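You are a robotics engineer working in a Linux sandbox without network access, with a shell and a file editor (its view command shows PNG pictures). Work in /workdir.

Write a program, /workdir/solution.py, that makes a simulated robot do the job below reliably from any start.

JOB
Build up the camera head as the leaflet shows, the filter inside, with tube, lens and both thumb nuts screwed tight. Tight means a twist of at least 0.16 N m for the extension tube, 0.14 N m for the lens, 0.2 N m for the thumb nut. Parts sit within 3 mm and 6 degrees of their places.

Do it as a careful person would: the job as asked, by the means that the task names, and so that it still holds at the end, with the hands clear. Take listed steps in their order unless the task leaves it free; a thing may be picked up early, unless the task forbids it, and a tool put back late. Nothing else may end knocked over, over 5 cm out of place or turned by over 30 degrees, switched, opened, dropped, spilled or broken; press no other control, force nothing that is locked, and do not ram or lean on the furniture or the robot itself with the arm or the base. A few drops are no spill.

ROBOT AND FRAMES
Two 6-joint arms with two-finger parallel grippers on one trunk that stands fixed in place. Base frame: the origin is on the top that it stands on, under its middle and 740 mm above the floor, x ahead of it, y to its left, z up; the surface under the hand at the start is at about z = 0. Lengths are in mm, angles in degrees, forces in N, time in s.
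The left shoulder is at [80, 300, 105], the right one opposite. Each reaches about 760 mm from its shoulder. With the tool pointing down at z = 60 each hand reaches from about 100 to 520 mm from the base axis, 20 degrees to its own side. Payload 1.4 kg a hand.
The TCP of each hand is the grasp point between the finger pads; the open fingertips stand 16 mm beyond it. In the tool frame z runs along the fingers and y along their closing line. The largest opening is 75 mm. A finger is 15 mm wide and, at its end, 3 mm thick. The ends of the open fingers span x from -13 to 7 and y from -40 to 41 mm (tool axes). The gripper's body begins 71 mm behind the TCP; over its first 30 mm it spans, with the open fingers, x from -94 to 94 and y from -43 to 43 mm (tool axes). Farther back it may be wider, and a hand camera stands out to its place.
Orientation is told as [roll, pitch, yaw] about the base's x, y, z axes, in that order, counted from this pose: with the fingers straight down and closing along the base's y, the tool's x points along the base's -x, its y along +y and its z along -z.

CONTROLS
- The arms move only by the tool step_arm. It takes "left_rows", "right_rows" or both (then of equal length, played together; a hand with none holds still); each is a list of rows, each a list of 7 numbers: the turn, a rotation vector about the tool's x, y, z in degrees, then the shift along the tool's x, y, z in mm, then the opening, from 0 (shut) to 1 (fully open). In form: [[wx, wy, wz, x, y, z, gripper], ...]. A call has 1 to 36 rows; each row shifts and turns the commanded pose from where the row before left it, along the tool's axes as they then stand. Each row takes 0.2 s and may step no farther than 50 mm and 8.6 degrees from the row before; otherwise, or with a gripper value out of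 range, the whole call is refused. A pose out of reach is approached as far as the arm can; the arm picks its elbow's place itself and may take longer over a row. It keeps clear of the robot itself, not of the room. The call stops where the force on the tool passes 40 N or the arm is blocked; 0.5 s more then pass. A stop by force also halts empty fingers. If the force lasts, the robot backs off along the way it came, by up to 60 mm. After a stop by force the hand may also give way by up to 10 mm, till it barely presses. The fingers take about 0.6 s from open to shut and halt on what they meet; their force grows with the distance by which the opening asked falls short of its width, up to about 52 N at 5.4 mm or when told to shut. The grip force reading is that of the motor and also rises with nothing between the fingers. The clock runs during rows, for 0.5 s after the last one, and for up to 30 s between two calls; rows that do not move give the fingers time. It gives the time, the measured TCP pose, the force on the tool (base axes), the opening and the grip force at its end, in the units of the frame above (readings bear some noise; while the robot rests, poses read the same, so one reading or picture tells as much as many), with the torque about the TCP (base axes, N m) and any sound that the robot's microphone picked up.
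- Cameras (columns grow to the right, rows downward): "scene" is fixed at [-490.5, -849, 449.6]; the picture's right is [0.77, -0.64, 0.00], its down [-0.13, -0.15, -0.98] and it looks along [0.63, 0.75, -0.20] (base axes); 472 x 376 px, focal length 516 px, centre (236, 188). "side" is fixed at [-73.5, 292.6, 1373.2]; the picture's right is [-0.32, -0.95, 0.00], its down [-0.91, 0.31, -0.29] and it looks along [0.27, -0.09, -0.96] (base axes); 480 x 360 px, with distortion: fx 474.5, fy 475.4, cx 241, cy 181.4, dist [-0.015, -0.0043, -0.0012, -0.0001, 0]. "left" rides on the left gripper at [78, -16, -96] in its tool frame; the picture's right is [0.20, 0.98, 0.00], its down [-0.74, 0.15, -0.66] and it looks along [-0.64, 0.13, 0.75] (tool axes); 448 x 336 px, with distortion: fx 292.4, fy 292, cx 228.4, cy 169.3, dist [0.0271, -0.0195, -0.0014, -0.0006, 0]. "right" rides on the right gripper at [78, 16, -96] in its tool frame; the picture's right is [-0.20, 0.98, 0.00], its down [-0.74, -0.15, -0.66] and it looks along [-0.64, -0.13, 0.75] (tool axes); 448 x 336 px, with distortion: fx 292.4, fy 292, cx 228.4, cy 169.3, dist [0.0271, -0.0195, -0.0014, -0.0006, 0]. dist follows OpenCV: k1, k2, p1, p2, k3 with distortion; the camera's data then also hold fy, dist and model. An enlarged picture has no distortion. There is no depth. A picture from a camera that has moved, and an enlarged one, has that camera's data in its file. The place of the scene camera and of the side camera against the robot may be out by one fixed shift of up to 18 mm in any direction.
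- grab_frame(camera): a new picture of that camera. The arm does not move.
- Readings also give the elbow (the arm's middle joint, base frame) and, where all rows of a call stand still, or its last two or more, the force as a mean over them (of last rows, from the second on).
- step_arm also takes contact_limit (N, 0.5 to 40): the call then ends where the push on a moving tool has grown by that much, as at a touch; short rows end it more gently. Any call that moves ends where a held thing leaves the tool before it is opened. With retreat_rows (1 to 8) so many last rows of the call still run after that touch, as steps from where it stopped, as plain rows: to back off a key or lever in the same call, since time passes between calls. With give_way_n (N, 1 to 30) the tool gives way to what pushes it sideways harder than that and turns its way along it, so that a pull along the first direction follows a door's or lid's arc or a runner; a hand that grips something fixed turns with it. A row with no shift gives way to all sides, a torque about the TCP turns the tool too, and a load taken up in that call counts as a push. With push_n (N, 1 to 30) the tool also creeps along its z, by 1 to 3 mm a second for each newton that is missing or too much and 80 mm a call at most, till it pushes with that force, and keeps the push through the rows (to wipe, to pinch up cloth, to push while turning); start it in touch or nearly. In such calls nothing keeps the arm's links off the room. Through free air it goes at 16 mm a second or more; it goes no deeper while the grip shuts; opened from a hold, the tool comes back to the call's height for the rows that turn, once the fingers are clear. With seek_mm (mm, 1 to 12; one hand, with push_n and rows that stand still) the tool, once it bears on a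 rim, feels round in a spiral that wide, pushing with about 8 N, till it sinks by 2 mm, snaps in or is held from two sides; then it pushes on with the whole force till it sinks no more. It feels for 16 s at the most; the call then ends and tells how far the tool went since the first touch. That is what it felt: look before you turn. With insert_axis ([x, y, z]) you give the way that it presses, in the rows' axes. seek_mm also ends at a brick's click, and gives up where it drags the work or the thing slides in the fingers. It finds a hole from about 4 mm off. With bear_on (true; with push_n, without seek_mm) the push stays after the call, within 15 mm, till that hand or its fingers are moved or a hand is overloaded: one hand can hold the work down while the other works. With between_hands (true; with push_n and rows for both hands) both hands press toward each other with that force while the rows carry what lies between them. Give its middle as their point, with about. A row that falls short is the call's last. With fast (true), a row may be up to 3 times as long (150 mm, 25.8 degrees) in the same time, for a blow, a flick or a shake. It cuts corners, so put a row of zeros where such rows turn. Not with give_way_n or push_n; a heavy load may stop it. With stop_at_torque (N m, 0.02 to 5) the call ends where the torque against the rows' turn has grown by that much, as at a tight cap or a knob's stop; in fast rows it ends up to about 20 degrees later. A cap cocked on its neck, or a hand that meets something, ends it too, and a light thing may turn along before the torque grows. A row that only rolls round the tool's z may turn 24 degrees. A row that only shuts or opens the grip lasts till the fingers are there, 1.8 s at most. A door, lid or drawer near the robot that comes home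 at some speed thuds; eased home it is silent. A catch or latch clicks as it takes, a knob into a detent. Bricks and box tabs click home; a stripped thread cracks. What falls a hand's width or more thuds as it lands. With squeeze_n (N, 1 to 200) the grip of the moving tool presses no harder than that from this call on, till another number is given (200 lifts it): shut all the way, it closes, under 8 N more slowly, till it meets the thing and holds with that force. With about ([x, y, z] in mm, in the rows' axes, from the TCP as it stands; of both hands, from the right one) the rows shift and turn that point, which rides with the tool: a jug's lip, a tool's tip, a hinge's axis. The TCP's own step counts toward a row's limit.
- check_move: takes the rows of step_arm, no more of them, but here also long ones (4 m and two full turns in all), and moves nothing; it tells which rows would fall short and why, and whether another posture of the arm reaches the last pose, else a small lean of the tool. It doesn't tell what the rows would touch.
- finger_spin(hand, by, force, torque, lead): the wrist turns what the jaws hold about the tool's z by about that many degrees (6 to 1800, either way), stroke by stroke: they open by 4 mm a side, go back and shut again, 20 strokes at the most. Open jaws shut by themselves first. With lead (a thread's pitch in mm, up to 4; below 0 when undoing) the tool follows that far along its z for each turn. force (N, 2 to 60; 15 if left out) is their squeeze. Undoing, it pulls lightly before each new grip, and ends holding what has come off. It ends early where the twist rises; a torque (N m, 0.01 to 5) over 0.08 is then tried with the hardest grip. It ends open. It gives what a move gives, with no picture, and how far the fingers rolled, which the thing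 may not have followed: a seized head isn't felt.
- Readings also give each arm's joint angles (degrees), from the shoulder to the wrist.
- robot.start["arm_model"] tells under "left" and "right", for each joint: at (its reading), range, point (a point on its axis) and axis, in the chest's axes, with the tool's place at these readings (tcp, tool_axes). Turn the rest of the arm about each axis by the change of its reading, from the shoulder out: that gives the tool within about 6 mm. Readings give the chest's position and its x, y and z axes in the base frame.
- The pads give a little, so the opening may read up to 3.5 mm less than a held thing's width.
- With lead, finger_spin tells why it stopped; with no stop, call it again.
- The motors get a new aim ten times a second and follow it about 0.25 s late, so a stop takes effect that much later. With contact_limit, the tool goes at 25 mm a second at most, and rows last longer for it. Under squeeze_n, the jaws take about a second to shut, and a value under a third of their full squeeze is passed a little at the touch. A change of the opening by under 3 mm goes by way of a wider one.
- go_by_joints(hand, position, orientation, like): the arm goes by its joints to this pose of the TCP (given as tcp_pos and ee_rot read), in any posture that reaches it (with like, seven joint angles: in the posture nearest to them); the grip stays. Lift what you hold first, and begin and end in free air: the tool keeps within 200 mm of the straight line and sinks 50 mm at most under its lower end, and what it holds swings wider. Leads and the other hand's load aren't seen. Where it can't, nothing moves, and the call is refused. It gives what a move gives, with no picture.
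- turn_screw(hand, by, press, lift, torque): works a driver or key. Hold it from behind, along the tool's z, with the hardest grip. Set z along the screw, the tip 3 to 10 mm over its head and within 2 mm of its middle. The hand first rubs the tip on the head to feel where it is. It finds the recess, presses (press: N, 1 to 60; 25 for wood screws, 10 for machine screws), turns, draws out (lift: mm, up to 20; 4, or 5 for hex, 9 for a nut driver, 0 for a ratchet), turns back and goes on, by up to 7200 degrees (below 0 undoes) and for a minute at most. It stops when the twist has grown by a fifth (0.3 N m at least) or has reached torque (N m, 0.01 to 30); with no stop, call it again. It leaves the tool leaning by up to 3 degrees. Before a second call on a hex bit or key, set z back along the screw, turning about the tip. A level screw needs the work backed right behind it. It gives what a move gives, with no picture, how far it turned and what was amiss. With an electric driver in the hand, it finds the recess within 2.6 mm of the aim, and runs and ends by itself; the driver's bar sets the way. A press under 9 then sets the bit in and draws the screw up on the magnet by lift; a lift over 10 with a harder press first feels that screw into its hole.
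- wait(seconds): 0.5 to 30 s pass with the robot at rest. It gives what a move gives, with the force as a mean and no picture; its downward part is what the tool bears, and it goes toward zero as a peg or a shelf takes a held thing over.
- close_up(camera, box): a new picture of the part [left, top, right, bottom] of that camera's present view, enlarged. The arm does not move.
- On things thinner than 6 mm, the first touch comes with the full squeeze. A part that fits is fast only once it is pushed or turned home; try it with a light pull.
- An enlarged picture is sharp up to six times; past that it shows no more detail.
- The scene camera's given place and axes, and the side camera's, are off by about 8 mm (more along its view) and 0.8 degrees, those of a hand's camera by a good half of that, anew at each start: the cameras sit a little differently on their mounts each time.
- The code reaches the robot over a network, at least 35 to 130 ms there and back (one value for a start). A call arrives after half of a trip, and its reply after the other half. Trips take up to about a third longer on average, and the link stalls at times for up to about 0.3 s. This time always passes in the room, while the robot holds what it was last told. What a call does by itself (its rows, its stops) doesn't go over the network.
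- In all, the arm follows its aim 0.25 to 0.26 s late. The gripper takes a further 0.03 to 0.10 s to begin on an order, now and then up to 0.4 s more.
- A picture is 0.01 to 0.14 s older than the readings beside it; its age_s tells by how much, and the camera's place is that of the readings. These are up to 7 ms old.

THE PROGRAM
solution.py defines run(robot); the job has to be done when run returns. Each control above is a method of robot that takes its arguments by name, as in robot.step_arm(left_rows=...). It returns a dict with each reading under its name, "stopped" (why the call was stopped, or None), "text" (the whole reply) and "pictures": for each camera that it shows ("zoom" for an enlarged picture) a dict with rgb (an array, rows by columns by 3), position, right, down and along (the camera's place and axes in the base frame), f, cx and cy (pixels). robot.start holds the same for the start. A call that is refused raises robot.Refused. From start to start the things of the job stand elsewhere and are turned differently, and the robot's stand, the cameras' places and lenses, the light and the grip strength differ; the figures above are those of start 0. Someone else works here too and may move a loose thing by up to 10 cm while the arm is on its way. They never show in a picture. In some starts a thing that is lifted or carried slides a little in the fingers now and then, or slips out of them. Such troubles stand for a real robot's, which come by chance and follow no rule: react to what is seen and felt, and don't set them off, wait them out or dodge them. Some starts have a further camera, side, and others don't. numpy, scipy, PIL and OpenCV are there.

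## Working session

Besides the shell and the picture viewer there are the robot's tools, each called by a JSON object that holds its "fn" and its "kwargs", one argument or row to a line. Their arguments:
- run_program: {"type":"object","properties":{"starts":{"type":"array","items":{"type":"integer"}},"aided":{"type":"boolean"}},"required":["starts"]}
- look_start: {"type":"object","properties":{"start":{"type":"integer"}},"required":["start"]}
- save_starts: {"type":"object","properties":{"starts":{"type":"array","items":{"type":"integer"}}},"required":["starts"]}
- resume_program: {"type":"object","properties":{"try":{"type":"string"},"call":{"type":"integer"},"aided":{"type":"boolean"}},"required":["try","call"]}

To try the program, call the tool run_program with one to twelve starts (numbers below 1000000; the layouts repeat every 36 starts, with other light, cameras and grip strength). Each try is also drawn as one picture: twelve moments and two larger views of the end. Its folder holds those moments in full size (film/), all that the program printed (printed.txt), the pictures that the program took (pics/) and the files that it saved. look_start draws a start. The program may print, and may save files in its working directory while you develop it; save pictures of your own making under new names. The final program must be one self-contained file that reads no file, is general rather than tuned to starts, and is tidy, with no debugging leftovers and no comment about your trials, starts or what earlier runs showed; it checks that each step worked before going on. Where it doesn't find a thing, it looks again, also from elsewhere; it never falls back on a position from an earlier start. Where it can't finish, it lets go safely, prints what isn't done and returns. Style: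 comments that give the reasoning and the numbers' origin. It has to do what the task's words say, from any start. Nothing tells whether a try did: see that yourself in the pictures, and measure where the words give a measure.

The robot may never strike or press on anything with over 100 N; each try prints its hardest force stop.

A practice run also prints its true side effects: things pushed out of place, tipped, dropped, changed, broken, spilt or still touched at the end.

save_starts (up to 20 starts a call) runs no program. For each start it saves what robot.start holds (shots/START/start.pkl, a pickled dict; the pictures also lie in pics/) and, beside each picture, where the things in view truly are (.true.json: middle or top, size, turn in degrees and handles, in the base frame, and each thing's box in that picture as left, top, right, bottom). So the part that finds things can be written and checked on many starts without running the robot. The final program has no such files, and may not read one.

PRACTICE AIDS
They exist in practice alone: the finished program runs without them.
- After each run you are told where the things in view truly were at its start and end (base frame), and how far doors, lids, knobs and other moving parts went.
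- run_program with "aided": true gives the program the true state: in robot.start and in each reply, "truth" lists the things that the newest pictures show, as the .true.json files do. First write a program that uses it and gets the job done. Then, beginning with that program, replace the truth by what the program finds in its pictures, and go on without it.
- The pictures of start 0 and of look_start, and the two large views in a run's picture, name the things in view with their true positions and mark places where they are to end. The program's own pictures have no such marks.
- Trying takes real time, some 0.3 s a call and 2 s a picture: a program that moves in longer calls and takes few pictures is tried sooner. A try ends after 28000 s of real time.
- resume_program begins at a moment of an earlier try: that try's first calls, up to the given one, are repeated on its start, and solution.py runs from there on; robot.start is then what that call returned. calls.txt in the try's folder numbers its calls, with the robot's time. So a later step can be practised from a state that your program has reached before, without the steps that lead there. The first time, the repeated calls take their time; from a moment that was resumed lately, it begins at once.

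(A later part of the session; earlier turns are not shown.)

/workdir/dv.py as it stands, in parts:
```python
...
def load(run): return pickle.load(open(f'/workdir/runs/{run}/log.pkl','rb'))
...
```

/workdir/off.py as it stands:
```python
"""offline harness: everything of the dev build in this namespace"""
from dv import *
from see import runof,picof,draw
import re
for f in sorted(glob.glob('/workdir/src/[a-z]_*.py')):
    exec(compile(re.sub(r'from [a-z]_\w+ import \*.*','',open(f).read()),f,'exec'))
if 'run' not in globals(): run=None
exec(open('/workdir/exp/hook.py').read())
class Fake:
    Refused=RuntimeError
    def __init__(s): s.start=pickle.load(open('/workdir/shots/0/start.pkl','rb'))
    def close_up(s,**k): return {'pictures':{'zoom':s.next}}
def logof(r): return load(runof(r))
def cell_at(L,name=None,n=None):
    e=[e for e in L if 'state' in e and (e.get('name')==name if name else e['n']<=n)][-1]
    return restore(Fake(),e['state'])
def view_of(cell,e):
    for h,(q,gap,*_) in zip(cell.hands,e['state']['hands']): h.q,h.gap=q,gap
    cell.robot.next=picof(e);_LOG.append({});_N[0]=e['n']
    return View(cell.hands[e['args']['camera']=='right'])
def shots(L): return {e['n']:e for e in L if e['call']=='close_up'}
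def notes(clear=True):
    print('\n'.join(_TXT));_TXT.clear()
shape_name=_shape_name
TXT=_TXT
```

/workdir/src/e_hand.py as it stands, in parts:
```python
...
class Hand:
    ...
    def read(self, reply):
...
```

```bash
cd /workdir; grep -v "LOWER\|FELT" runs/047_start286132/notes.txt | cut -c1-160 | grep -i "settle\|IN \|NUDGE\|TROUBLE\|PLAN\|PUT\|check" | head -90
```

```text
[297 705s] plans [('left', np.float64(-7.95)), ('right', np.float64(2.5))]
[297 705s] PLAN spacer right True lean 60.00 [ 13.  12. 126.  -5.  44. -41.] [ 73.   9. 132.  47. 119. -57.]
[301 716s]       settle [0.74 0.16 0.71] 0.31
[303 719s]       settle [-0.61  0.05 -1.13] 0.35
[304 720s]       settle [-0.13 -0.08  0.53] 0.51
[325 756s] PUT [ 0.7  -2.74 -0.1 ] 91.67
[329 769s] IN [25.  43.3  0. ] [20.   34.64  0.  ]
[329 769s] TROUBLE the left arm has no free way
[333 786s] IN [43.3 25.   0. ] [34.64 20.    0.  ]
[338 803s]       settle [-0.2  -0.57 -1.8 ] 0.21
[339 804s]       settle [-0.43  0.28 -1.45] 0.48
[340 805s]       settle [-0.43  0.24 -1.62] 0.44
[341 806s]       settle [-0.43  0.24 -1.62] 0.44
[372 866s] CHECK spacer [ 160.  -112.    27.9] right
[376 873s] IN [50.  0.  0.] [40.  0.  0.]
[381 899s]       settle [-0.03 -0.65 -2.11] 0.37
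[382 900s]       settle [-0.36 -1.66  0.32] 0.74
[390 927s] CHECKPOINT under
[392 933s] plans [('left', np.float64(-8.0)), ('right', np.float64(2.38))]
[392 933s] PLAN spacer right True lean 50.00 [ 31. -13. 144.  36.  50. -79.] [ -4.   6. 129.  48.  39.  77.]
[397 946s]       settle [ 0.14 -0.29 -0.65] 0.28
[399 949s]       settle [-0.04 -0.15 -1.02] 0.33
[400 950s]       settle [ 0.22 -0.01 -0.75] 0.36
[408 970s]       settle [-0.44  0.26 -1.43] 0.16
[409 971s]       settle [0.5  0.14 1.36] 0.99
[410 972s]       settle [0.12 0.12 0.58] 0.16
[412 972s] CHECKPOINT offered spacer
[424 989s] PUT [1.2  0.78 1.04] 0.13
[425 991s] CHECKPOINT set 3
[425 991s] CHECKPOINT done 3
```

View /workdir/runs/047_start286132/film.png

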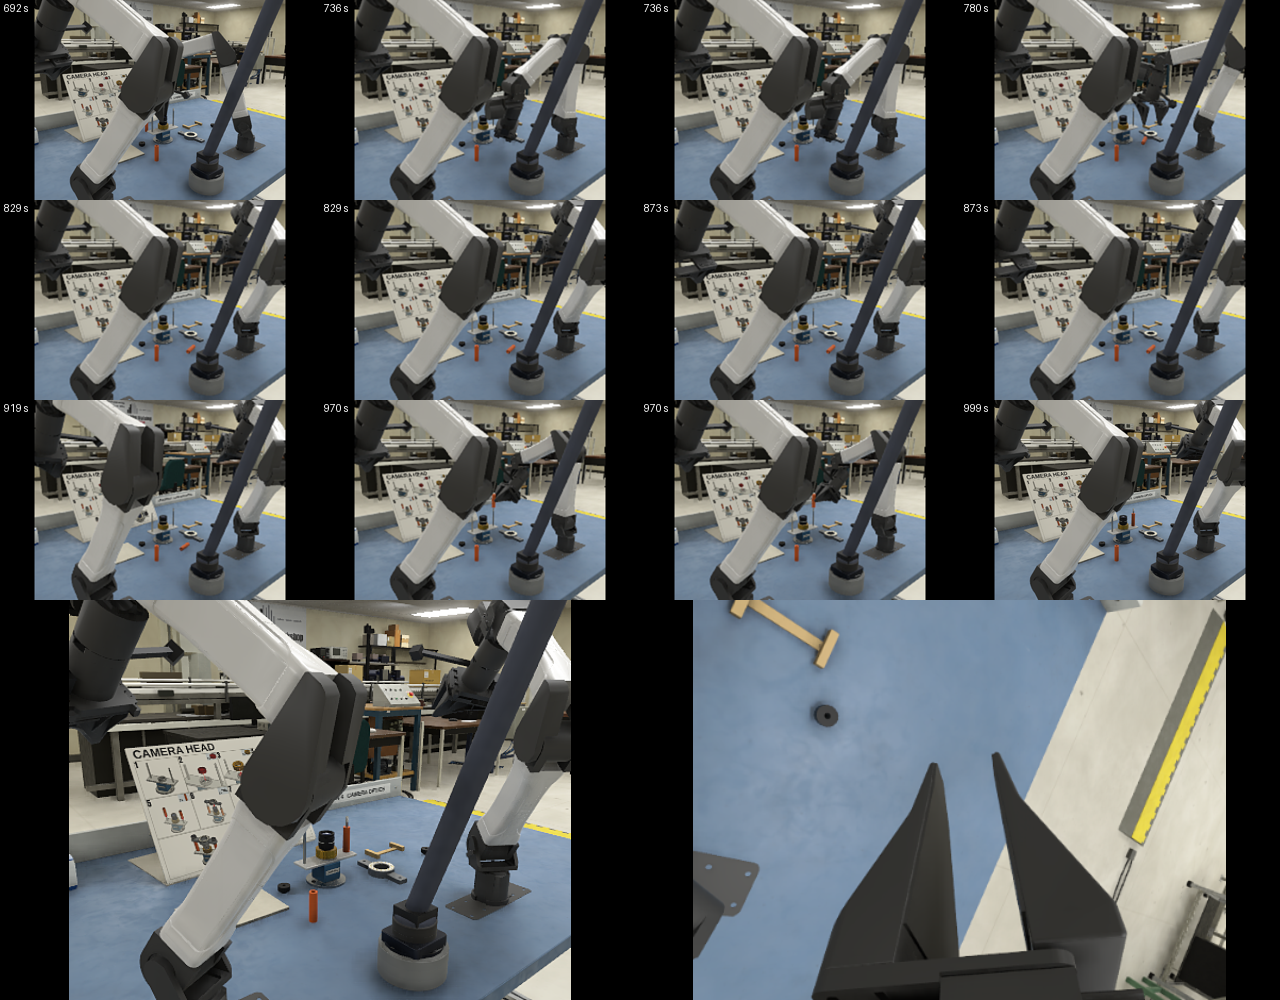

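```bash
cd /workdir; (timeout 400 python3 t66.py "[0,30,45,50]" > o1.txt 2>&1 &); tail -2 o2.txt
```

```text
45 lens 90 [-75.  40.] NONE
50 lens 90 [27. 70.] NONE
```

{"fn": "resume_program", "kwargs": {
  "try": "041_start128381",
  "call": 101
}}

```text
start 128381: the program ran to its end; ended at 553 s after 131 calls; force stops 0; side effects: none; picture: runs/048_start128381/film.png
truly, at the start (base frame, mm): red filter middle [293.0, 124.0, 5.0], turned -54.0 degrees; ring light middle [484.0, -106.0, 8.0], turned 84.0 degrees; spacer middle [263.0, 186.0, 28.0], turned -68.0 degrees; spacer middle [280.0, -25.0, 28.0], turned -167.0 degrees; extension tube middle [479.0, 182.0, 13.0], turned -46.0 degrees; lens middle [211.0, 181.0, 19.0], turned -94.0 degrees; thumb nut middle [134.0, -96.0, 8.0], turned 77.0 degrees; thumb nut middle [221.0, -138.0, 8.0], turned -14.0 degrees; optics board middle [413.0, 193.0, 11.0], turned -102.0 degrees; light rest middle [410.0, -170.0, 6.0], turned -90.0 degrees; leaflet middle [647.0, -43.0, 133.0], turned -91.0 degrees; box of nitrile gloves middle [690.0, 580.0, 33.0], turned -86.0 degrees
truly, at the end (base frame, mm): red filter middle [371.0, 50.0, 59.0], turned 120.0 degrees; ring light middle [484.0, -106.0, 8.0], turned 84.0 degrees; spacer middle [263.0, 186.0, 28.0], turned -68.0 degrees; spacer middle [280.0, -25.0, 28.0], turned -167.0 degrees; extension tube middle [479.0, 182.0, 13.0], turned -46.0 degrees; lens middle [211.0, 181.0, 19.0], turned -94.0 degrees; thumb nut middle [134.0, -96.0, 8.0], turned 77.0 degrees; thumb nut middle [221.0, -138.0, 8.0], turned -14.0 degrees; optics board middle [413.0, 193.0, 11.0], turned -102.0 degrees
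in at [-36. -69.   5.]
in at [-19. -57.   5.]
in at [ -0. -57.   3.]
no hand can move the filter; trying again
[232 553s] end real 208.76 cpu 65.46
```

```bash
cd /workdir; cat o1.txt; cut -c1-160 runs/048_start128381/notes.txt | grep -i "IN \|NUDGE\|TROUBLE\|PLAN\|PUT\|check" | head -40; python3 build.py; grep -n "DEV\|note(\|checkpoint" solution.py; cp solution.py final_4.py; cp -r src bak_src_10; python3 -m pyflakes solution.py 2>/dev/null | head; sed -n 1,40p solution.py
```

```text
0 34 lens 90 [24. 68.] r w2.6 h45 in0 room 11.8 5s
30 16 acer 90 [61. 14.]  !no hand can move the s 44s
45 17 lens 90 [-75.  40.] r w1.5> h45 in0 room -0.3 TIGHT 56s
50 17 lens 90 [27. 70.] l w2.0> h45 in0 room 12.9 67s
[107 248s] plans [('left', np.float64(2.77)), ('right', np.float64(2.16))]
[107 248s] PLAN filter left True lean 0.00 [ 28.   9. 119.  50.  87.  82.] [ 59.  29.  91.  58.  87. -72.]
[128 289s] PUT [ 2.14  1.36 -0.65] 0.32
[132 301s] IN [50.  0.  0.] [40.  0.  0.]
[145 340s] IN [25.98 15.    0.  ] [17.32 10.    0.  ]
[160 376s] IN [30.  0.  0.] [20.  0.  0.]
[174 414s] CHECKPOINT under
[176 420s] plans [('left', np.float64(-7.97)), ('right', np.float64(-8.11))]
[176 420s] TROUBLE no hand can move the filter
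[181 452s] NUDGE right [ 0.    0.71 -0.71] [-70.   0.   0.] [-40.   0.   0.]
[196 496s] plans [('left', np.float64(2.23)), ('right', np.float64(0.93))]
[196 496s] PLAN filter left True lean 10.00 [ 60.  28.  94.  54.  97. -93.] [ 49.  22.  91.  63.  97. -99.]
[219 530s] CHECKPOINT offered filter
[226 537s] PUT [ 0.03 -1.35  0.23] 0.69
[227 539s] CHECKPOINT set 0
[227 539s] CHECKPOINT done 0
2112 lines
"""Builds up the camera head: filter, extension tube, lens, two spacers, ring light, two thumb nuts.

The parts fit with a few tenths of a mm of play, while the arms are read to some mm and degrees only.
So all places are measured with the hand cameras, against the camera base, which is bolted down:

1. Both hands look over the bench, find the base and learn their own errors from it.
2. Each part is found by its colour and measured closely by its edges, however it lies.
3. For each step a hand and a grip are chosen that have room both at the part and at its seat.
   Where there is none, the part is first set down at a better place.
4. The part is seen again on the way down to it, in the fingers, over its seat and once it is let go.
5. A threaded part is run down to its shoulder, then turned till the twist that is read makes it tight.

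When a check fails, the hands put back what they hold, the part is looked for, and the step begins anew.
"""
from contextlib import suppress
from dataclasses import dataclass
from functools import cached_property, lru_cache
from itertools import product

import cv2
import numpy as np
from scipy.spatial import ConvexHull
from scipy.spatial.transform import Rotation

# ----------------------------------------------------------------------------
# Frames and kinematics. Poses are 4 x 4 matrices; mm and degrees throughout.
# ----------------------------------------------------------------------------
UP = np.array([0.0, 0.0, 1.0])
TOOL_DOWN = np.diag([-1.0, 1.0, -1.0])
MIRROR = {"left": -1.0, "right": 1.0}
# Link sizes as robot.start["arm_model"] gives them. The fixed third joint of
# the readings is left out, so a posture has six angles.
FOOT = {"left": np.array([60.0, 300.0, 105.0]), "right": np.array([60.0, -300.0, 105.0])}
SHOULDER, UPPER_ARM, FOREARM, FOREARM_KINK, WRIST, WRIST_MOTOR = 20.0, 264.0, 252.24, 13.76, 74.0, 60.0
TCP_FROM_WRIST = np.array([44.0, 0.0, 166.3])
Q_MIN = np.array([-148.0, -88.0, 2.0, -88.0, 2.0, -118.0])
Q_MAX = np.array([173.0, 118.0, 175.0, 88.0, 178.0, 118.0])


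def unit(v):
```

```bash
cd /workdir; for s in 424700 992813 636009 437961 167774 777294 778108 231665 61431 313282 144972 508519; do echo -n "$s:$((s%36)):$(ls runs | grep -c start$s$) "; done; python3 -c "import solution"; cmp solution.py final_4.py
```

```text
424700:8:0 992813:5:0 636009:33:0 437961:21:0 167774:14:0 777294:18:0 778108:4:0 231665:5:0 61431:15:0 313282:10:0 144972:0:0 508519:19:0 
```

{"fn": "run_program", "kwargs": {
  "starts": [424700,992813,636009,437961,167774,777294,778108,231665,61431,313282,144972,508519]
}}

```text
start 424700: the program ran to its end; ended at 1554 s after 661 calls; force stops 0; side effects: none; picture: runs/049_start424700/film.png
truly, at the start (base frame, mm): red filter middle [339.0, 558.0, 5.0], turned -169.0 degrees; ring light middle [488.0, -61.0, 15.0], turned 110.0 degrees; spacer middle [420.0, 520.0, 28.0], turned -162.0 degrees; spacer middle [541.0, 215.0, 28.0], turned -53.0 degrees; extension tube middle [305.0, 233.0, 9.0], turned 57.0 degrees; lens middle [471.0, 186.0, 19.0], turned 3.0 degrees; thumb nut middle [224.0, -185.0, 8.0], turned -119.0 degrees; thumb nut middle [251.0, -135.0, 8.0], turned 45.0 degrees; optics board middle [370.0, 370.0, 11.0], turned -90.0 degrees; light rest middle [456.0, -49.0, 6.0], turned -123.0 degrees; leaflet middle [677.0, 183.0, 133.0], turned -90.0 degrees
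truly, at the end (base frame, mm): red filter middle [370.0, 150.0, 59.0], turned 125.0 degrees; ring light middle [370.0, 150.0, 116.0], turned 90.0 degrees; spacer middle [370.0, 206.0, 80.0], turned 158.0 degrees; spacer middle [370.0, 94.0, 80.0], turned -92.0 degrees; extension tube middle [370.0, 150.0, 65.0], turned 38.0 degrees; lens middle [370.0, 150.0, 88.0], turned 4.0 degrees; thumb nut middle [370.0, 94.0, 125.0], turned 13.0 degrees; thumb nut middle [370.0, 206.0, 125.0], turned 32.0 degrees; optics board middle [370.0, 370.0, 11.0], turned -90.0 degrees
the thumb nut is not where it was; trying again

start 992813: the program ran to its end; ended at 1583 s after 654 calls; force stops 0; side effects: none; picture: runs/049_start992813/film.png
truly, at the start (base frame, mm): red filter middle [293.0, 124.0, 5.0], turned -54.0 degrees; ring light middle [484.0, -106.0, 8.0], turned 84.0 degrees; spacer middle [263.0, 186.0, 28.0], turned -68.0 degrees; spacer middle [280.0, -25.0, 28.0], turned -167.0 degrees; extension tube middle [479.0, 182.0, 13.0], turned -46.0 degrees; lens middle [211.0, 181.0, 19.0], turned -94.0 degrees; thumb nut middle [134.0, -96.0, 8.0], turned 77.0 degrees; thumb nut middle [221.0, -138.0, 8.0], turned -14.0 degrees; optics board middle [413.0, 193.0, 11.0], turned -102.0 degrees; light rest middle [410.0, -170.0, 6.0], turned -90.0 degrees; leaflet middle [647.0, -43.0, 133.0], turned -91.0 degrees; box of nitrile gloves middle [690.0, 580.0, 33.0], turned -86.0 degrees
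truly, at the end (base frame, mm): red filter middle [370.0, 50.0, 59.0], turned 103.0 degrees; ring light middle [370.0, 50.0, 116.0], turned 90.0 degrees; spacer middle [370.0, 106.0, 80.0], turned -104.0 degrees; spacer middle [371.0, -6.0, 80.0], turned 146.0 degrees; extension tube middle [370.0, 50.0, 65.0], turned -101.0 degrees; lens middle [370.0, 50.0, 88.0], turned -130.0 degrees; thumb nut middle [370.0, 106.0, 125.0], turned 168.0 degrees; thumb nut middle [370.0, -6.0, 125.0], turned 38.0 degrees; optics board middle [413.0, 193.0, 11.0], turned -102.0 degrees

start 636009: the program ran to its end; ended at 1557 s after 632 calls; force stops 0; side effects: none; picture: runs/049_start636009/film.png
truly, at the start (base frame, mm): red filter middle [277.0, 186.0, 11.0], turned -94.0 degrees; ring light middle [342.0, -498.0, 15.0], turned 85.0 degrees; spacer middle [452.0, -81.0, 28.0], turned 41.0 degrees; spacer middle [262.0, -52.0, 28.0], turned -2.0 degrees; extension tube middle [327.0, -65.0, 9.0], turned -179.0 degrees; lens middle [535.0, 180.0, 19.0], turned 15.0 degrees; thumb nut middle [156.0, -107.0, 8.0], turned 15.0 degrees; thumb nut middle [443.0, -172.0, 8.0], turned -109.0 degrees; light rest middle [332.0, -394.0, 6.0], turned -78.0 degrees; optics board middle [330.0, 114.0, 11.0], turned -90.0 degrees; leaflet middle [644.0, -121.0, 133.0], turned -82.0 degrees; box of nitrile gloves middle [690.0, 380.0, 33.0], turned -86.0 degrees
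truly, at the end (base frame, mm): red filter middle [370.0, -150.0, 59.0], turned -53.0 degrees; ring light middle [370.0, -150.0, 116.0], turned -90.0 degrees; spacer middle [370.0, -206.0, 80.0], turned 62.0 degrees; spacer middle [370.0, -94.0, 80.0], turned 39.0 degrees; extension tube middle [370.0, -150.0, 65.0], turned 11.0 degrees; lens middle [370.0, -150.0, 88.0], turned -44.0 degrees; thumb nut middle [370.0, -94.0, 125.0], turned 17.0 degrees; thumb nut middle [370.0, -206.0, 125.0], turned 73.0 degrees; light rest middle [332.0, -394.0, 6.0], turned -78.0 degrees; optics board middle [330.0, 114.0, 11.0], turned -90.0 degrees

start 437961: the program ran to its end; ended at 1522 s after 623 calls; force stops 0; side effects: none; picture: runs/049_start437961/film.png
truly, at the start (base frame, mm): red filter middle [260.0, 115.0, 5.0], turned 122.0 degrees; ring light middle [363.0, -332.0, 8.0], turned 178.0 degrees; spacer middle [483.0, -105.0, 28.0], turned -137.0 degrees; spacer middle [373.0, -65.0, 28.0], turned 110.0 degrees; extension tube middle [178.0, -77.0, 9.0], turned 159.0 degrees; lens middle [255.0, -207.0, 19.0], turned -179.0 degrees; thumb nut middle [267.0, -119.0, 8.0], turned -174.0 degrees; thumb nut middle [428.0, -208.0, 8.0], turned 93.0 degrees; light rest middle [356.0, -418.0, 6.0], turned -114.0 degrees; optics board middle [370.0, 70.0, 11.0], turned -90.0 degrees; leaflet middle [632.0, -146.0, 133.0], turned -87.0 degrees; box of nitrile gloves middle [690.0, 380.0, 33.0], turned -86.0 degrees
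truly, at the end (base frame, mm): red filter middle [370.0, -150.0, 59.0], turned 19.0 degrees; ring light middle [370.0, -150.0, 116.0], turned -90.0 degrees; spacer middle [370.0, -94.0, 80.0], turned -158.0 degrees; spacer middle [370.0, -206.0, 80.0], turned 144.0 degrees; extension tube middle [370.0, -150.0, 65.0], turned 79.0 degrees; lens middle [370.0, -150.0, 88.0], turned -178.0 degrees; thumb nut middle [370.0, -94.0, 125.0], turned -124.0 degrees; thumb nut middle [370.0, -206.0, 125.0], turned -91.0 degrees; light rest middle [356.0, -418.0, 6.0], turned -114.0 degrees
something is in the left hand's way; trying again

start 167774: the program ran to its end; ended at 1529 s after 662 calls; force stops 0; side effects: none; picture: runs/049_start167774/film.png
truly, at the start (base frame, mm): red filter middle [540.0, 308.0, 5.0], turned -160.0 degrees; ring light middle [298.0, -82.0, 15.0], turned 72.0 degrees; spacer middle [353.0, 139.0, 34.0], turned 82.0 degrees; spacer middle [470.0, -83.0, 28.0], turned -142.0 degrees; extension tube middle [221.0, 210.0, 9.0], turned -29.0 degrees; lens middle [363.0, 287.0, 19.0], turned -97.0 degrees; thumb nut middle [253.0, -342.0, 8.0], turned 127.0 degrees; thumb nut middle [495.0, -333.0, 8.0], turned -31.0 degrees; light rest middle [308.0, -160.0, 6.0], turned -113.0 degrees; optics board middle [349.0, 120.0, 11.0], turned -86.0 degrees; leaflet middle [642.0, -175.0, 133.0], turned -94.0 degrees; box of nitrile gloves middle [690.0, 480.0, 33.0], turned -86.0 degrees
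truly, at the end (base frame, mm): red filter middle [370.0, -50.0, 59.0], turned 157.0 degrees; ring light middle [370.0, -50.0, 116.0], turned 90.0 degrees; spacer middle [370.0, 6.0, 80.0], turned 44.0 degrees; spacer middle [370.0, -106.0, 80.0], turned -165.0 degrees; extension tube middle [370.0, -50.0, 65.0], turned -109.0 degrees; lens middle [370.0, -50.0, 88.0], turned -32.0 degrees; thumb nut middle [370.0, 6.0, 125.0], turned -118.0 degrees; thumb nut middle [370.0, -106.0, 125.0], turned 6.0 degrees; light rest middle [308.0, -160.0, 6.0], turned -113.0 degrees; optics board middle [349.0, 120.0, 11.0], turned -86.0 degrees

start 777294: the program ran to its end; ended at 1693 s after 694 calls; force stops 0; side effects: none; picture: runs/049_start777294/film.png
truly, at the start (base frame, mm): red filter middle [484.0, 25.0, 5.0], turned 92.0 degrees; ring light middle [256.0, -102.0, 8.0], turned 150.0 degrees; spacer middle [228.0, 21.0, 28.0], turned 130.0 degrees; spacer middle [347.0, 305.0, 28.0], turned -19.0 degrees; extension tube middle [114.0, 21.0, 9.0], turned 146.0 degrees; lens middle [223.0, 146.0, 19.0], turned 24.0 degrees; thumb nut middle [418.0, -6.0, 8.0], turned 23.0 degrees; thumb nut middle [323.0, -264.0, 8.0], turned -135.0 degrees; light rest middle [410.0, -270.0, 6.0], turned -90.0 degrees; optics board middle [370.0, 170.0, 11.0], turned -90.0 degrees; leaflet middle [660.0, -123.0, 133.0], turned -96.0 degrees; box of nitrile gloves middle [690.0, 480.0, 33.0], turned -86.0 degrees
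truly, at the end (base frame, mm): red filter middle [370.0, -50.0, 59.0], turned -40.0 degrees; ring light middle [370.0, -50.0, 116.0], turned -90.0 degrees; spacer middle [370.0, -106.0, 80.0], turned 169.0 degrees; spacer middle [371.0, 6.0, 80.0], turned -60.0 degrees; extension tube middle [370.0, -50.0, 65.0], turned 175.0 degrees; lens middle [370.0, -50.0, 88.0], turned -6.0 degrees; thumb nut middle [370.0, -106.0, 125.0], turned -15.0 degrees; thumb nut middle [370.0, 6.0, 125.0], turned -49.0 degrees; light rest middle [410.0, -270.0, 6.0], turned -90.0 degrees; optics board middle [370.0, 170.0, 11.0], turned -90.0 degrees
the filter is not where it was; trying again

start 778108: the program ran to its end; ended at 1637 s after 665 calls; force stops 0; side effects: none; picture: runs/049_start778108/film.png
truly, at the start (base frame, mm): red filter middle [412.0, 111.0, 5.0], turned 2.0 degrees; ring light middle [267.0, -212.0, 8.0], turned -176.0 degrees; spacer middle [201.0, 26.0, 28.0], turned -71.0 degrees; spacer middle [442.0, -102.0, 28.0], turned 16.0 degrees; extension tube middle [189.0, -131.0, 9.0], turned -55.0 degrees; lens middle [230.0, -37.0, 19.0], turned -106.0 degrees; thumb nut middle [326.0, 2.0, 8.0], turned 114.0 degrees; thumb nut middle [291.0, -392.0, 8.0], turned -132.0 degrees; light rest middle [360.0, -320.0, 6.0], turned -90.0 degrees; optics board middle [320.0, 120.0, 11.0], turned -90.0 degrees; box of nitrile gloves middle [640.0, 430.0, 33.0], turned -86.0 degrees; leaflet middle [608.0, -24.0, 133.0], turned -84.0 degrees
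truly, at the end (base frame, mm): red filter middle [320.0, -100.0, 59.0], turned -68.0 degrees; ring light middle [320.0, -100.0, 116.0], turned -90.0 degrees; spacer middle [320.0, -44.0, 80.0], turned -118.0 degrees; spacer middle [320.0, -156.0, 80.0], turned 8.0 degrees; extension tube middle [320.0, -100.0, 65.0], turned -102.0 degrees; lens middle [320.0, -100.0, 88.0], turned -146.0 degrees; thumb nut middle [320.0, -156.0, 125.0], turned 84.0 degrees; thumb nut middle [320.0, -44.0, 125.0], turned -120.0 degrees; light rest middle [360.0, -320.0, 6.0], turned -90.0 degrees; optics board middle [320.0, 120.0, 11.0], turned -90.0 degrees
the extension tube is not where it was; trying again

start 231665: the program ran to its end; ended at 1648 s after 694 calls; force stops 0; side effects: none; picture: runs/049_start231665/film.png
truly, at the start (base frame, mm): red filter middle [293.0, 124.0, 5.0], turned -54.0 degrees; ring light middle [484.0, -106.0, 8.0], turned 84.0 degrees; spacer middle [263.0, 186.0, 28.0], turned -68.0 degrees; spacer middle [280.0, -25.0, 28.0], turned -167.0 degrees; extension tube middle [479.0, 182.0, 13.0], turned -46.0 degrees; lens middle [211.0, 181.0, 19.0], turned -94.0 degrees; thumb nut middle [134.0, -96.0, 8.0], turned 77.0 degrees; thumb nut middle [221.0, -138.0, 8.0], turned -14.0 degrees; optics board middle [413.0, 193.0, 11.0], turned -102.0 degrees; light rest middle [410.0, -170.0, 6.0], turned -90.0 degrees; leaflet middle [647.0, -43.0, 133.0], turned -91.0 degrees; box of nitrile gloves middle [690.0, 580.0, 33.0], turned -86.0 degrees
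truly, at the end (base frame, mm): red filter middle [370.0, 50.0, 59.0], turned 37.0 degrees; ring light middle [370.0, 50.0, 116.0], turned 90.0 degrees; spacer middle [370.0, 106.0, 80.0], turned -103.0 degrees; spacer middle [370.0, -6.0, 80.0], turned 148.0 degrees; extension tube middle [370.0, 50.0, 65.0], turned -73.0 degrees; lens middle [370.0, 50.0, 88.0], turned -131.0 degrees; thumb nut middle [370.0, 106.0, 125.0], turned 132.0 degrees; thumb nut middle [370.0, -6.0, 125.0], turned 34.0 degrees; optics board middle [413.0, 193.0, 11.0], turned -102.0 degrees

start 61431: the program ran to its end; ended at 1640 s after 688 calls; force stops 0; side effects: none; picture: runs/049_start61431/film.png
truly, at the start (base frame, mm): red filter middle [126.0, 207.0, 5.0], turned 6.0 degrees; ring light middle [315.0, 6.0, 11.0], turned 72.0 degrees; spacer middle [367.0, 186.0, 28.0], turned 42.0 degrees; spacer middle [190.0, 230.0, 28.0], turned 111.0 degrees; extension tube middle [213.0, 158.0, 9.0], turned 49.0 degrees; lens middle [114.0, 437.0, 19.0], turned -8.0 degrees; thumb nut middle [193.0, 13.0, 8.0], turned -152.0 degrees; thumb nut middle [440.0, -193.0, 8.0], turned -121.0 degrees; optics board middle [320.0, 320.0, 11.0], turned -90.0 degrees; light rest middle [360.0, -120.0, 6.0], turned -90.0 degrees; leaflet middle [529.0, 123.0, 133.0], turned -89.0 degrees; box of nitrile gloves middle [640.0, 630.0, 33.0], turned -86.0 degrees
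truly, at the end (base frame, mm): red filter middle [320.0, 100.0, 59.0], turned -113.0 degrees; ring light middle [320.0, 100.0, 116.0], turned 90.0 degrees; spacer middle [320.0, 44.0, 80.0], turned 53.0 degrees; spacer middle [320.0, 156.0, 80.0], turned 43.0 degrees; extension tube middle [320.0, 100.0, 65.0], turned -30.0 degrees; lens middle [320.0, 100.0, 88.0], turned 74.0 degrees; thumb nut middle [320.0, 44.0, 125.0], turned -151.0 degrees; thumb nut middle [320.0, 156.0, 125.0], turned -142.0 degrees; optics board middle [320.0, 320.0, 11.0], turned -90.0 degrees; light rest middle [361.0, -120.0, 6.0], turned -91.0 degrees; leaflet middle [529.0, 123.0, 133.0], turned -89.0 degrees

start 313282: the program ran to its end; ended at 1738 s after 718 calls; force stops 0; side effects: none; picture: runs/049_start313282/film.png
truly, at the start (base frame, mm): red filter middle [326.0, -122.0, 5.0], turned 29.0 degrees; ring light middle [282.0, -335.0, 8.0], turned -144.0 degrees; spacer middle [447.0, 20.0, 28.0], turned 47.0 degrees; spacer middle [277.0, 163.0, 34.0], turned -147.0 degrees; extension tube middle [470.0, 146.0, 9.0], turned -158.0 degrees; lens middle [234.0, -73.0, 19.0], turned -40.0 degrees; thumb nut middle [321.0, -179.0, 8.0], turned -85.0 degrees; thumb nut middle [418.0, -100.0, 8.0], turned -138.0 degrees; light rest middle [389.0, -238.0, 6.0], turned -104.0 degrees; optics board middle [336.0, 180.0, 11.0], turned -101.0 degrees; leaflet middle [635.0, -148.0, 133.0], turned -95.0 degrees; box of nitrile gloves middle [690.0, 480.0, 33.0], turned -86.0 degrees
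truly, at the end (base frame, mm): red filter middle [370.0, -50.0, 59.0], turned 19.0 degrees; ring light middle [370.0, -50.0, 116.0], turned -90.0 degrees; spacer middle [370.0, -106.0, 80.0], turned 89.0 degrees; spacer middle [371.0, 6.0, 80.0], turned 174.0 degrees; extension tube middle [370.0, -50.0, 65.0], turned 122.0 degrees; lens middle [370.0, -50.0, 88.0], turned -33.0 degrees; thumb nut middle [370.0, -106.0, 125.0], turned -64.0 degrees; thumb nut middle [370.0, 6.0, 125.0], turned 42.0 degrees; light rest middle [389.0, -238.0, 6.0], turned -104.0 degrees; optics board middle [336.0, 180.0, 11.0], turned -101.0 degrees
the thumb nut is not where it was; trying again

start 144972: the program ran to its end; ended at 1559 s after 628 calls; force stops 0; side effects: none; picture: runs/049_start144972/film.png
truly, at the start (base frame, mm): red filter middle [424.0, 453.0, 5.0], turned 92.0 degrees; ring light middle [384.0, -29.0, 8.0], turned 4.0 degrees; spacer middle [386.0, 175.0, 28.0], turned -169.0 degrees; spacer middle [289.0, 167.0, 28.0], turned -17.0 degrees; extension tube middle [182.0, 167.0, 9.0], turned -65.0 degrees; lens middle [492.0, 167.0, 19.0], turned 1.0 degrees; thumb nut middle [233.0, 32.0, 8.0], turned 79.0 degrees; thumb nut middle [300.0, 58.0, 8.0], turned 128.0 degrees; optics board middle [370.0, 320.0, 11.0], turned -90.0 degrees; light rest middle [361.0, -108.0, 6.0], turned -120.0 degrees; leaflet middle [646.0, 62.0, 133.0], turned -97.0 degrees
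truly, at the end (base frame, mm): red filter middle [370.0, 100.0, 59.0], turned -26.0 degrees; ring light middle [370.0, 100.0, 116.0], turned -90.0 degrees; spacer middle [371.0, 44.0, 80.0], turned -44.0 degrees; spacer middle [370.0, 156.0, 80.0], turned -66.0 degrees; extension tube middle [370.0, 100.0, 65.0], turned -142.0 degrees; lens middle [370.0, 100.0, 88.0], turned 4.0 degrees; thumb nut middle [370.0, 156.0, 125.0], turned 155.0 degrees; thumb nut middle [370.0, 44.0, 125.0], turned 88.0 degrees; optics board middle [370.0, 320.0, 11.0], turned -90.0 degrees

start 508519: the program ran to its end; ended at 1577 s after 657 calls; force stops 0; side effects: none; picture: runs/049_start508519/film.png
truly, at the start (base frame, mm): red filter middle [138.0, 124.0, 5.0], turned 98.0 degrees; ring light middle [296.0, -67.0, 8.0], turned 177.0 degrees; spacer middle [393.0, 65.0, 28.0], turned 11.0 degrees; spacer middle [287.0, 146.0, 28.0], turned 82.0 degrees; extension tube middle [388.0, 277.0, 9.0], turned 86.0 degrees; lens middle [158.0, -9.0, 19.0], turned -5.0 degrees; thumb nut middle [338.0, 129.0, 8.0], turned 88.0 degrees; thumb nut middle [141.0, 40.0, 8.0], turned 178.0 degrees; optics board middle [270.0, 270.0, 11.0], turned -90.0 degrees; light rest middle [310.0, -170.0, 6.0], turned -90.0 degrees; leaflet middle [550.0, 84.0, 133.0], turned -85.0 degrees; box of nitrile gloves middle [590.0, 580.0, 33.0], turned -86.0 degrees
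truly, at the end (base frame, mm): red filter middle [270.0, 50.0, 59.0], turned 110.0 degrees; ring light middle [270.0, 50.0, 116.0], turned 90.0 degrees; spacer middle [270.0, -6.0, 80.0], turned 1.0 degrees; spacer middle [271.0, 106.0, 80.0], turned 153.0 degrees; extension tube middle [270.0, 50.0, 65.0], turned 95.0 degrees; lens middle [270.0, 50.0, 88.0], turned 155.0 degrees; thumb nut middle [270.0, 106.0, 125.0], turned 65.0 degrees; thumb nut middle [270.0, -6.0, 125.0], turned -145.0 degrees; optics board middle [270.0, 270.0, 11.0], turned -90.0 degrees; light rest middle [310.0, -170.0, 6.0], turned -90.0 degrees
```

```bash
cd /workdir; cat calls.py; cat pm.py; head -5 runs/049_start437961/calls.txt; python3 - <<'E'
import glob
print([f for f in glob.glob('runs/049_start437961/*')])
E
```

```text
from off import *
L=logof(sys.argv[1]);lo,hi=map(int,sys.argv[2].split(':'))
for e in L:
    if lo<=e['n']<=hi and e['call'] in('step_arm','go_by_joints','wait'):
        h=e['args'].get('hand') or ('left' if 'left_rows' in e['args'] else 'right');r=e['reply']
        print(e['n'],e['call'][:4],h[0],len(e['args'].get(h+'_rows',[])),r['clock'],r[h+'_tcp_pos'],'F',r.get(h+'_mean force',r[h+'_force']),'T',r[h+'_torque'],'gap',r[h+'_finger_gap'],r[h+'_grip_force'],(r['stopped'] or '')[:110])
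import glob,cv2,sys,numpy as np
d='runs/'+sys.argv[1]
calls=[l.split() for l in open(d+'/calls.txt')]
cl=[int(c[0]) for c in calls if c[3]=='close_up']
pics=sorted(glob.glob(d+'/pics/*_zoom.png'),key=lambda p:int(p.split('/')[-1].split('_')[0]))
T=[]
for n in map(int,sys.argv[2:]):
    im=cv2.imread(pics[cl.index(n)]);im=cv2.resize(im,(360,270));cv2.putText(im,str(n),(5,20),0,.7,(0,255,255),2);T.append(im)
T+=[0*T[0]]*(-len(T)%4)
cv2.imwrite('v/b.png',np.vstack([np.hstack(T[i:i+4]) for i in range(0,len(T),4)]))
1 1.9 s step_arm
2 2.7 s go_by_joints
3 7.9 s step_arm
4 9.3 s step_arm
5 9.3 s close_up
['runs/049_start437961/film', 'runs/049_start437961/calls.txt', 'runs/049_start437961/solution.py', 'runs/049_start437961/printed.txt', 'runs/049_start437961/pics', 'runs/049_start437961/film.png']
```

View /workdir/runs/049_start437961/film.png

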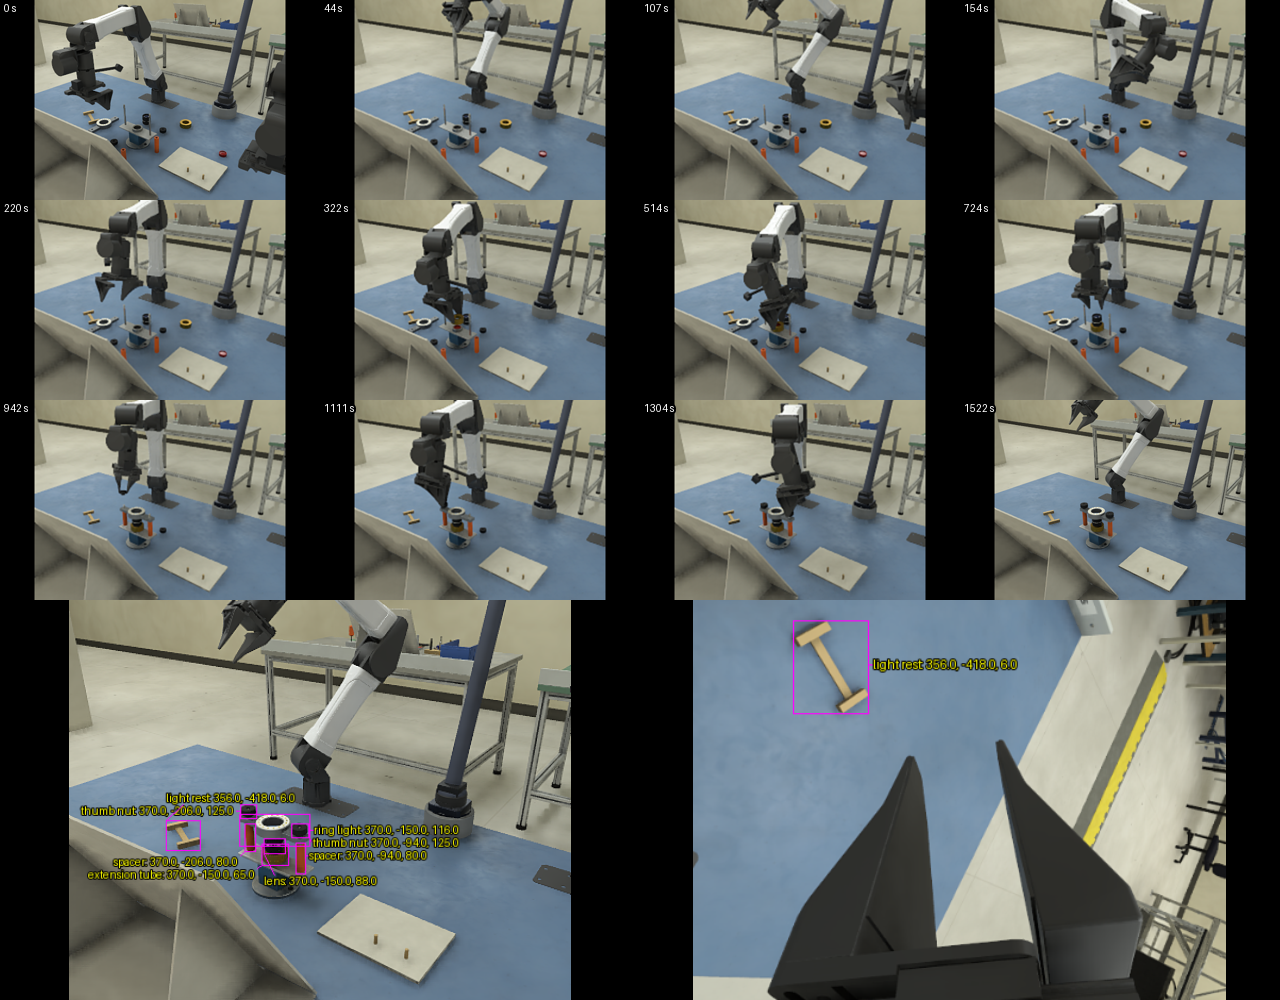

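```bash
cd /workdir; cat pj.py; python3 - <<'E'
import glob,json,numpy as np
d='runs/049_start437961'
calls=[l.split() for l in open(d+'/calls.txt')]
cl=[(int(c[0]),c[1]) for c in calls if c[3]=='close_up']
pics=sorted(glob.glob(d+'/pics/*_zoom.json'),key=lambda p:int(p.split('/')[-1].split('_')[0]))
print(len(cl),len(pics)); print(open(pics[0]).read()[:500])
for (n,t),p in zip(cl,pics):
    j=json.load(open(p))
    if 200<float(t)<340: print(n,t,j.get('camera'),np.round(j['position']),np.round(j['along'],2))
E
```

```text
import glob,json,sys,numpy as np
d='runs/'+sys.argv[1]
calls=[l.split() for l in open(d+'/calls.txt')]
cl=[int(c[0]) for c in calls if c[3]=='close_up']
pics=sorted(glob.glob(d+'/pics/*_zoom.json'),key=lambda p:int(p.split('/')[-1].split('_')[0]))
for n in map(int,sys.argv[2:]):
    j=json.load(open(pics[cl.index(n)]));R=np.array([j['right'],j['down'],j['along']]).T
    r=R@[(224-j['cx'])/j['f'],(168-j['cy'])/j['f'],1];p=np.array(j['position'])
    print(n,p,j['along'],j['down'],(p+r*(8-p[2])/r[2]).round())
157 157
{"position": [195.6, 173.5, 446.4], "right": [-0.698, -0.2752, -0.661], "down": [-0.5659, 0.7778, 0.2738], "along": [0.4388, 0.5652, -0.6986], "f": 291.1, "cx": 225.5, "cy": 167.2, "age_s": 0.13}
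90 205.5 None [ 127. -172.  196.] [ 0.68 -0.3  -0.67]
91 206.7 None [ 127. -172.  196.] [ 0.68 -0.3  -0.67]
93 209.2 None [ 138. -122.  184.] [ 0.74 -0.12 -0.67]
94 210.7 None [ 138. -122.  184.] [ 0.74 -0.12 -0.67]
96 213.1 None [ 226. -104.  178.] [ 0.77 -0.03 -0.64]
97 213.4 None [ 226. -104.  178.] [ 0.77 -0.03 -0.64]
99 220.0 None [ 318. -332.  228.] [ 0.47  0.6  -0.64]
100 220.2 None [ 318. -332.  228.] [ 0.47  0.6  -0.64]
101 221.7 None [ 318. -332.  228.] [ 0.47  0.6  -0.64]
105 241.0 None [206.  33. 152.] [ 0.47  0.61 -0.65]
107 243.2 None [205.  34. 115.] [ 0.46  0.6  -0.65]
112 249.0 None [204.  35. 107.] [ 0.47  0.6  -0.65]
120 265.8 None [313. -76. 184.] [ 0.46 -0.62 -0.64]
121 266.2 None [312. -76. 184.] [ 0.46 -0.62 -0.64]
131 277.7 None [314. -77. 165.] [ 0.46 -0.62 -0.64]
132 278.1 None [314. -77. 165.] [ 0.46 -0.62 -0.64]
136 282.5 None [316. -76. 160.] [ 0.45 -0.62 -0.64]
139 284.9 None [316. -77. 161.] [ 0.45 -0.62 -0.64]
144 301.8 None [117. -60. 174.] [ 0.55 -0.18 -0.82]
146 304.0 None [116. -59. 143.] [ 0.55 -0.18 -0.82]
148 306.0 None [115. -60. 129.] [ 0.54 -0.18 -0.82]
158 321.6 None [380. -83. 204.] [-0.08 -0.6  -0.79]
159 322.0 None [380. -83. 204.] [-0.08 -0.6  -0.79]
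164 328.8 None [383. -81. 185.] [-0.08 -0.6  -0.79]
165 329.1 None [383. -81. 185.] [-0.08 -0.6  -0.79]
167 330.3 None [383. -80. 186.] [-0.08 -0.6  -0.8 ]
168 330.6 None [383. -80. 186.] [-0.08 -0.6  -0.8 ]
172 335.0 None [384. -80. 180.] [-0.09 -0.6  -0.79]
175 337.5 None [384. -81. 180.] [-0.09 -0.6  -0.79]
```

```bash
cd /workdir; python3 - <<'E'
import glob,json,numpy as np
d='runs/049_start437961'
calls=[l.split() for l in open(d+'/calls.txt')]
cl=[(int(c[0]),c[1]) for c in calls if c[3]=='close_up']
pics=sorted(glob.glob(d+'/pics/*_zoom.json'),key=lambda p:int(p.split('/')[-1].split('_')[0]))
last=None
for (n,t),p in zip(cl,pics):
    j=json.load(open(p));a=np.round(j['along'],1)
    if 715<float(t)<1310 and (last is None or abs(a-last).max()>.15 or j['position'][2]<170): print(n,t,np.round(j['position']),np.round(j['along'],2))
    last=a
E
```

```text
323 720.9 [ 287. -172.  196.] [ 0.68  0.16 -0.72]
329 740.2 [369.  66.  99.] [ 0.08 -1.    0.03]
331 742.3 [367.  66.  78.] [ 0.08 -1.    0.03]
335 747.4 [366.  63.  54.] [ 0.08 -1.    0.03]
340 758.2 [ 278. -112.  208.] [ 0.71 -0.7   0.03]
357 787.9 [ 262. -136.  251.] [ 0.49 -0.53 -0.69]
362 801.8 [ 429. -207.  154.] [ 0.44  0.79 -0.43]
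364 803.7 [ 427. -208.  132.] [ 0.44  0.79 -0.43]
366 806.1 [ 426. -209.  110.] [ 0.44  0.79 -0.43]
372 816.5 [ 273. -155.  258.] [ 0.77  0.45 -0.44]
391 841.6 [ 273. -156.  159.] [ 0.78  0.46 -0.43]
394 844.0 [ 273. -156.  159.] [ 0.78  0.46 -0.43]
399 859.7 [ 286. -232.   85.] [ 0.61 -0.77 -0.18]
401 861.7 [ 286. -232.   58.] [ 0.61 -0.78 -0.18]
403 864.0 [ 284. -232.   40.] [ 0.6  -0.78 -0.18]
410 878.9 [ 276. -238.  191.] [ 0.73  0.65 -0.2 ]
429 902.5 [ 272. -231.  150.] [ 0.78  0.6  -0.19]
432 905.1 [ 272. -230.  151.] [ 0.78  0.6  -0.19]
437 921.6 [ 446. -178.  187.] [-0.1  -0.29 -0.95]
439 923.9 [ 446. -167.  150.] [-0.14 -0.38 -0.91]
442 927.7 [ 446. -180.  141.] [-0.12 -0.29 -0.95]
448 947.2 [ 381. -238.  290.] [-0.12  0.27 -0.96]
469 983.7 [ 274. -211.  276.] [ 0.75  0.03 -0.66]
480 1032.3 [ 354. -116.  226.] [ 0.16 -0.77 -0.62]
510 1204.0 [ 279. -191.  222.] [ 0.75 -0.14 -0.64]
532 1238.2 [189. -50. 131.] [ 0.65 -0.58 -0.49]
534 1240.4 [186. -51.  96.] [ 0.66 -0.57 -0.49]
536 1242.2 [187. -50.  88.] [ 0.65 -0.57 -0.5 ]
542 1254.2 [ 302. -183.  240.] [ 0.55  0.66 -0.51]
559 1283.9 [ 276. -136.  266.] [ 0.76  0.3  -0.57]
```

```bash
cd /workdir; sed -n 338,360p runs/049_start437961/calls.txt; python3 pm.py 049_start437961 $(awk '$4=="close_up" && $1>=335 && $1<=358 {print $1}' runs/049_start437961/calls.txt); python3 pj.py 049_start437961 $(awk '$4=="close_up" && $1>=335 && $1<=358 {print $1}' runs/049_start437961/calls.txt)
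```

```text
338 752.6 s step_arm
339 758.2 s step_arm
340 758.2 s close_up
341 758.6 s close_up
342 762.2 s step_arm
343 763.5 s step_arm
344 764.9 s step_arm
345 766.3 s step_arm
346 767.5 s step_arm
347 768.8 s step_arm
348 770.2 s step_arm
349 771.8 s step_arm
350 772.7 s step_arm
351 773.9 s step_arm
352 774.9 s step_arm
353 777.6 s step_arm
354 783.9 s step_arm
355 784.6 s go_by_joints
356 787.9 s step_arm
357 787.9 s close_up
358 788.2 s close_up
359 791.5 s step_arm
360 792.3 s go_by_joints
335 [366.2  63.   54.4] [0.082, -0.9962, 0.0308] [0.1067, 0.0395, 0.9935] [ 399. -225.    8.]
340 [ 278.2 -112.4  207.6] [0.711, -0.7026, 0.0282] [0.068, 0.1087, 0.9918] [ 955. -475.    8.]
341 [ 278.2 -112.4  207.6] [0.711, -0.7026, 0.0283] [0.068, 0.1087, 0.9918] [1187. -965.    8.]
357 [ 261.5 -136.2  251.2] [0.4916, -0.5348, -0.6873] [-0.0322, -0.7999, 0.5993] [ 439. -220.    8.]
358 [ 261.5 -136.2  251.2] [0.4916, -0.5348, -0.6874] [-0.0321, -0.7999, 0.5993] [ 407. -233.    8.]
```

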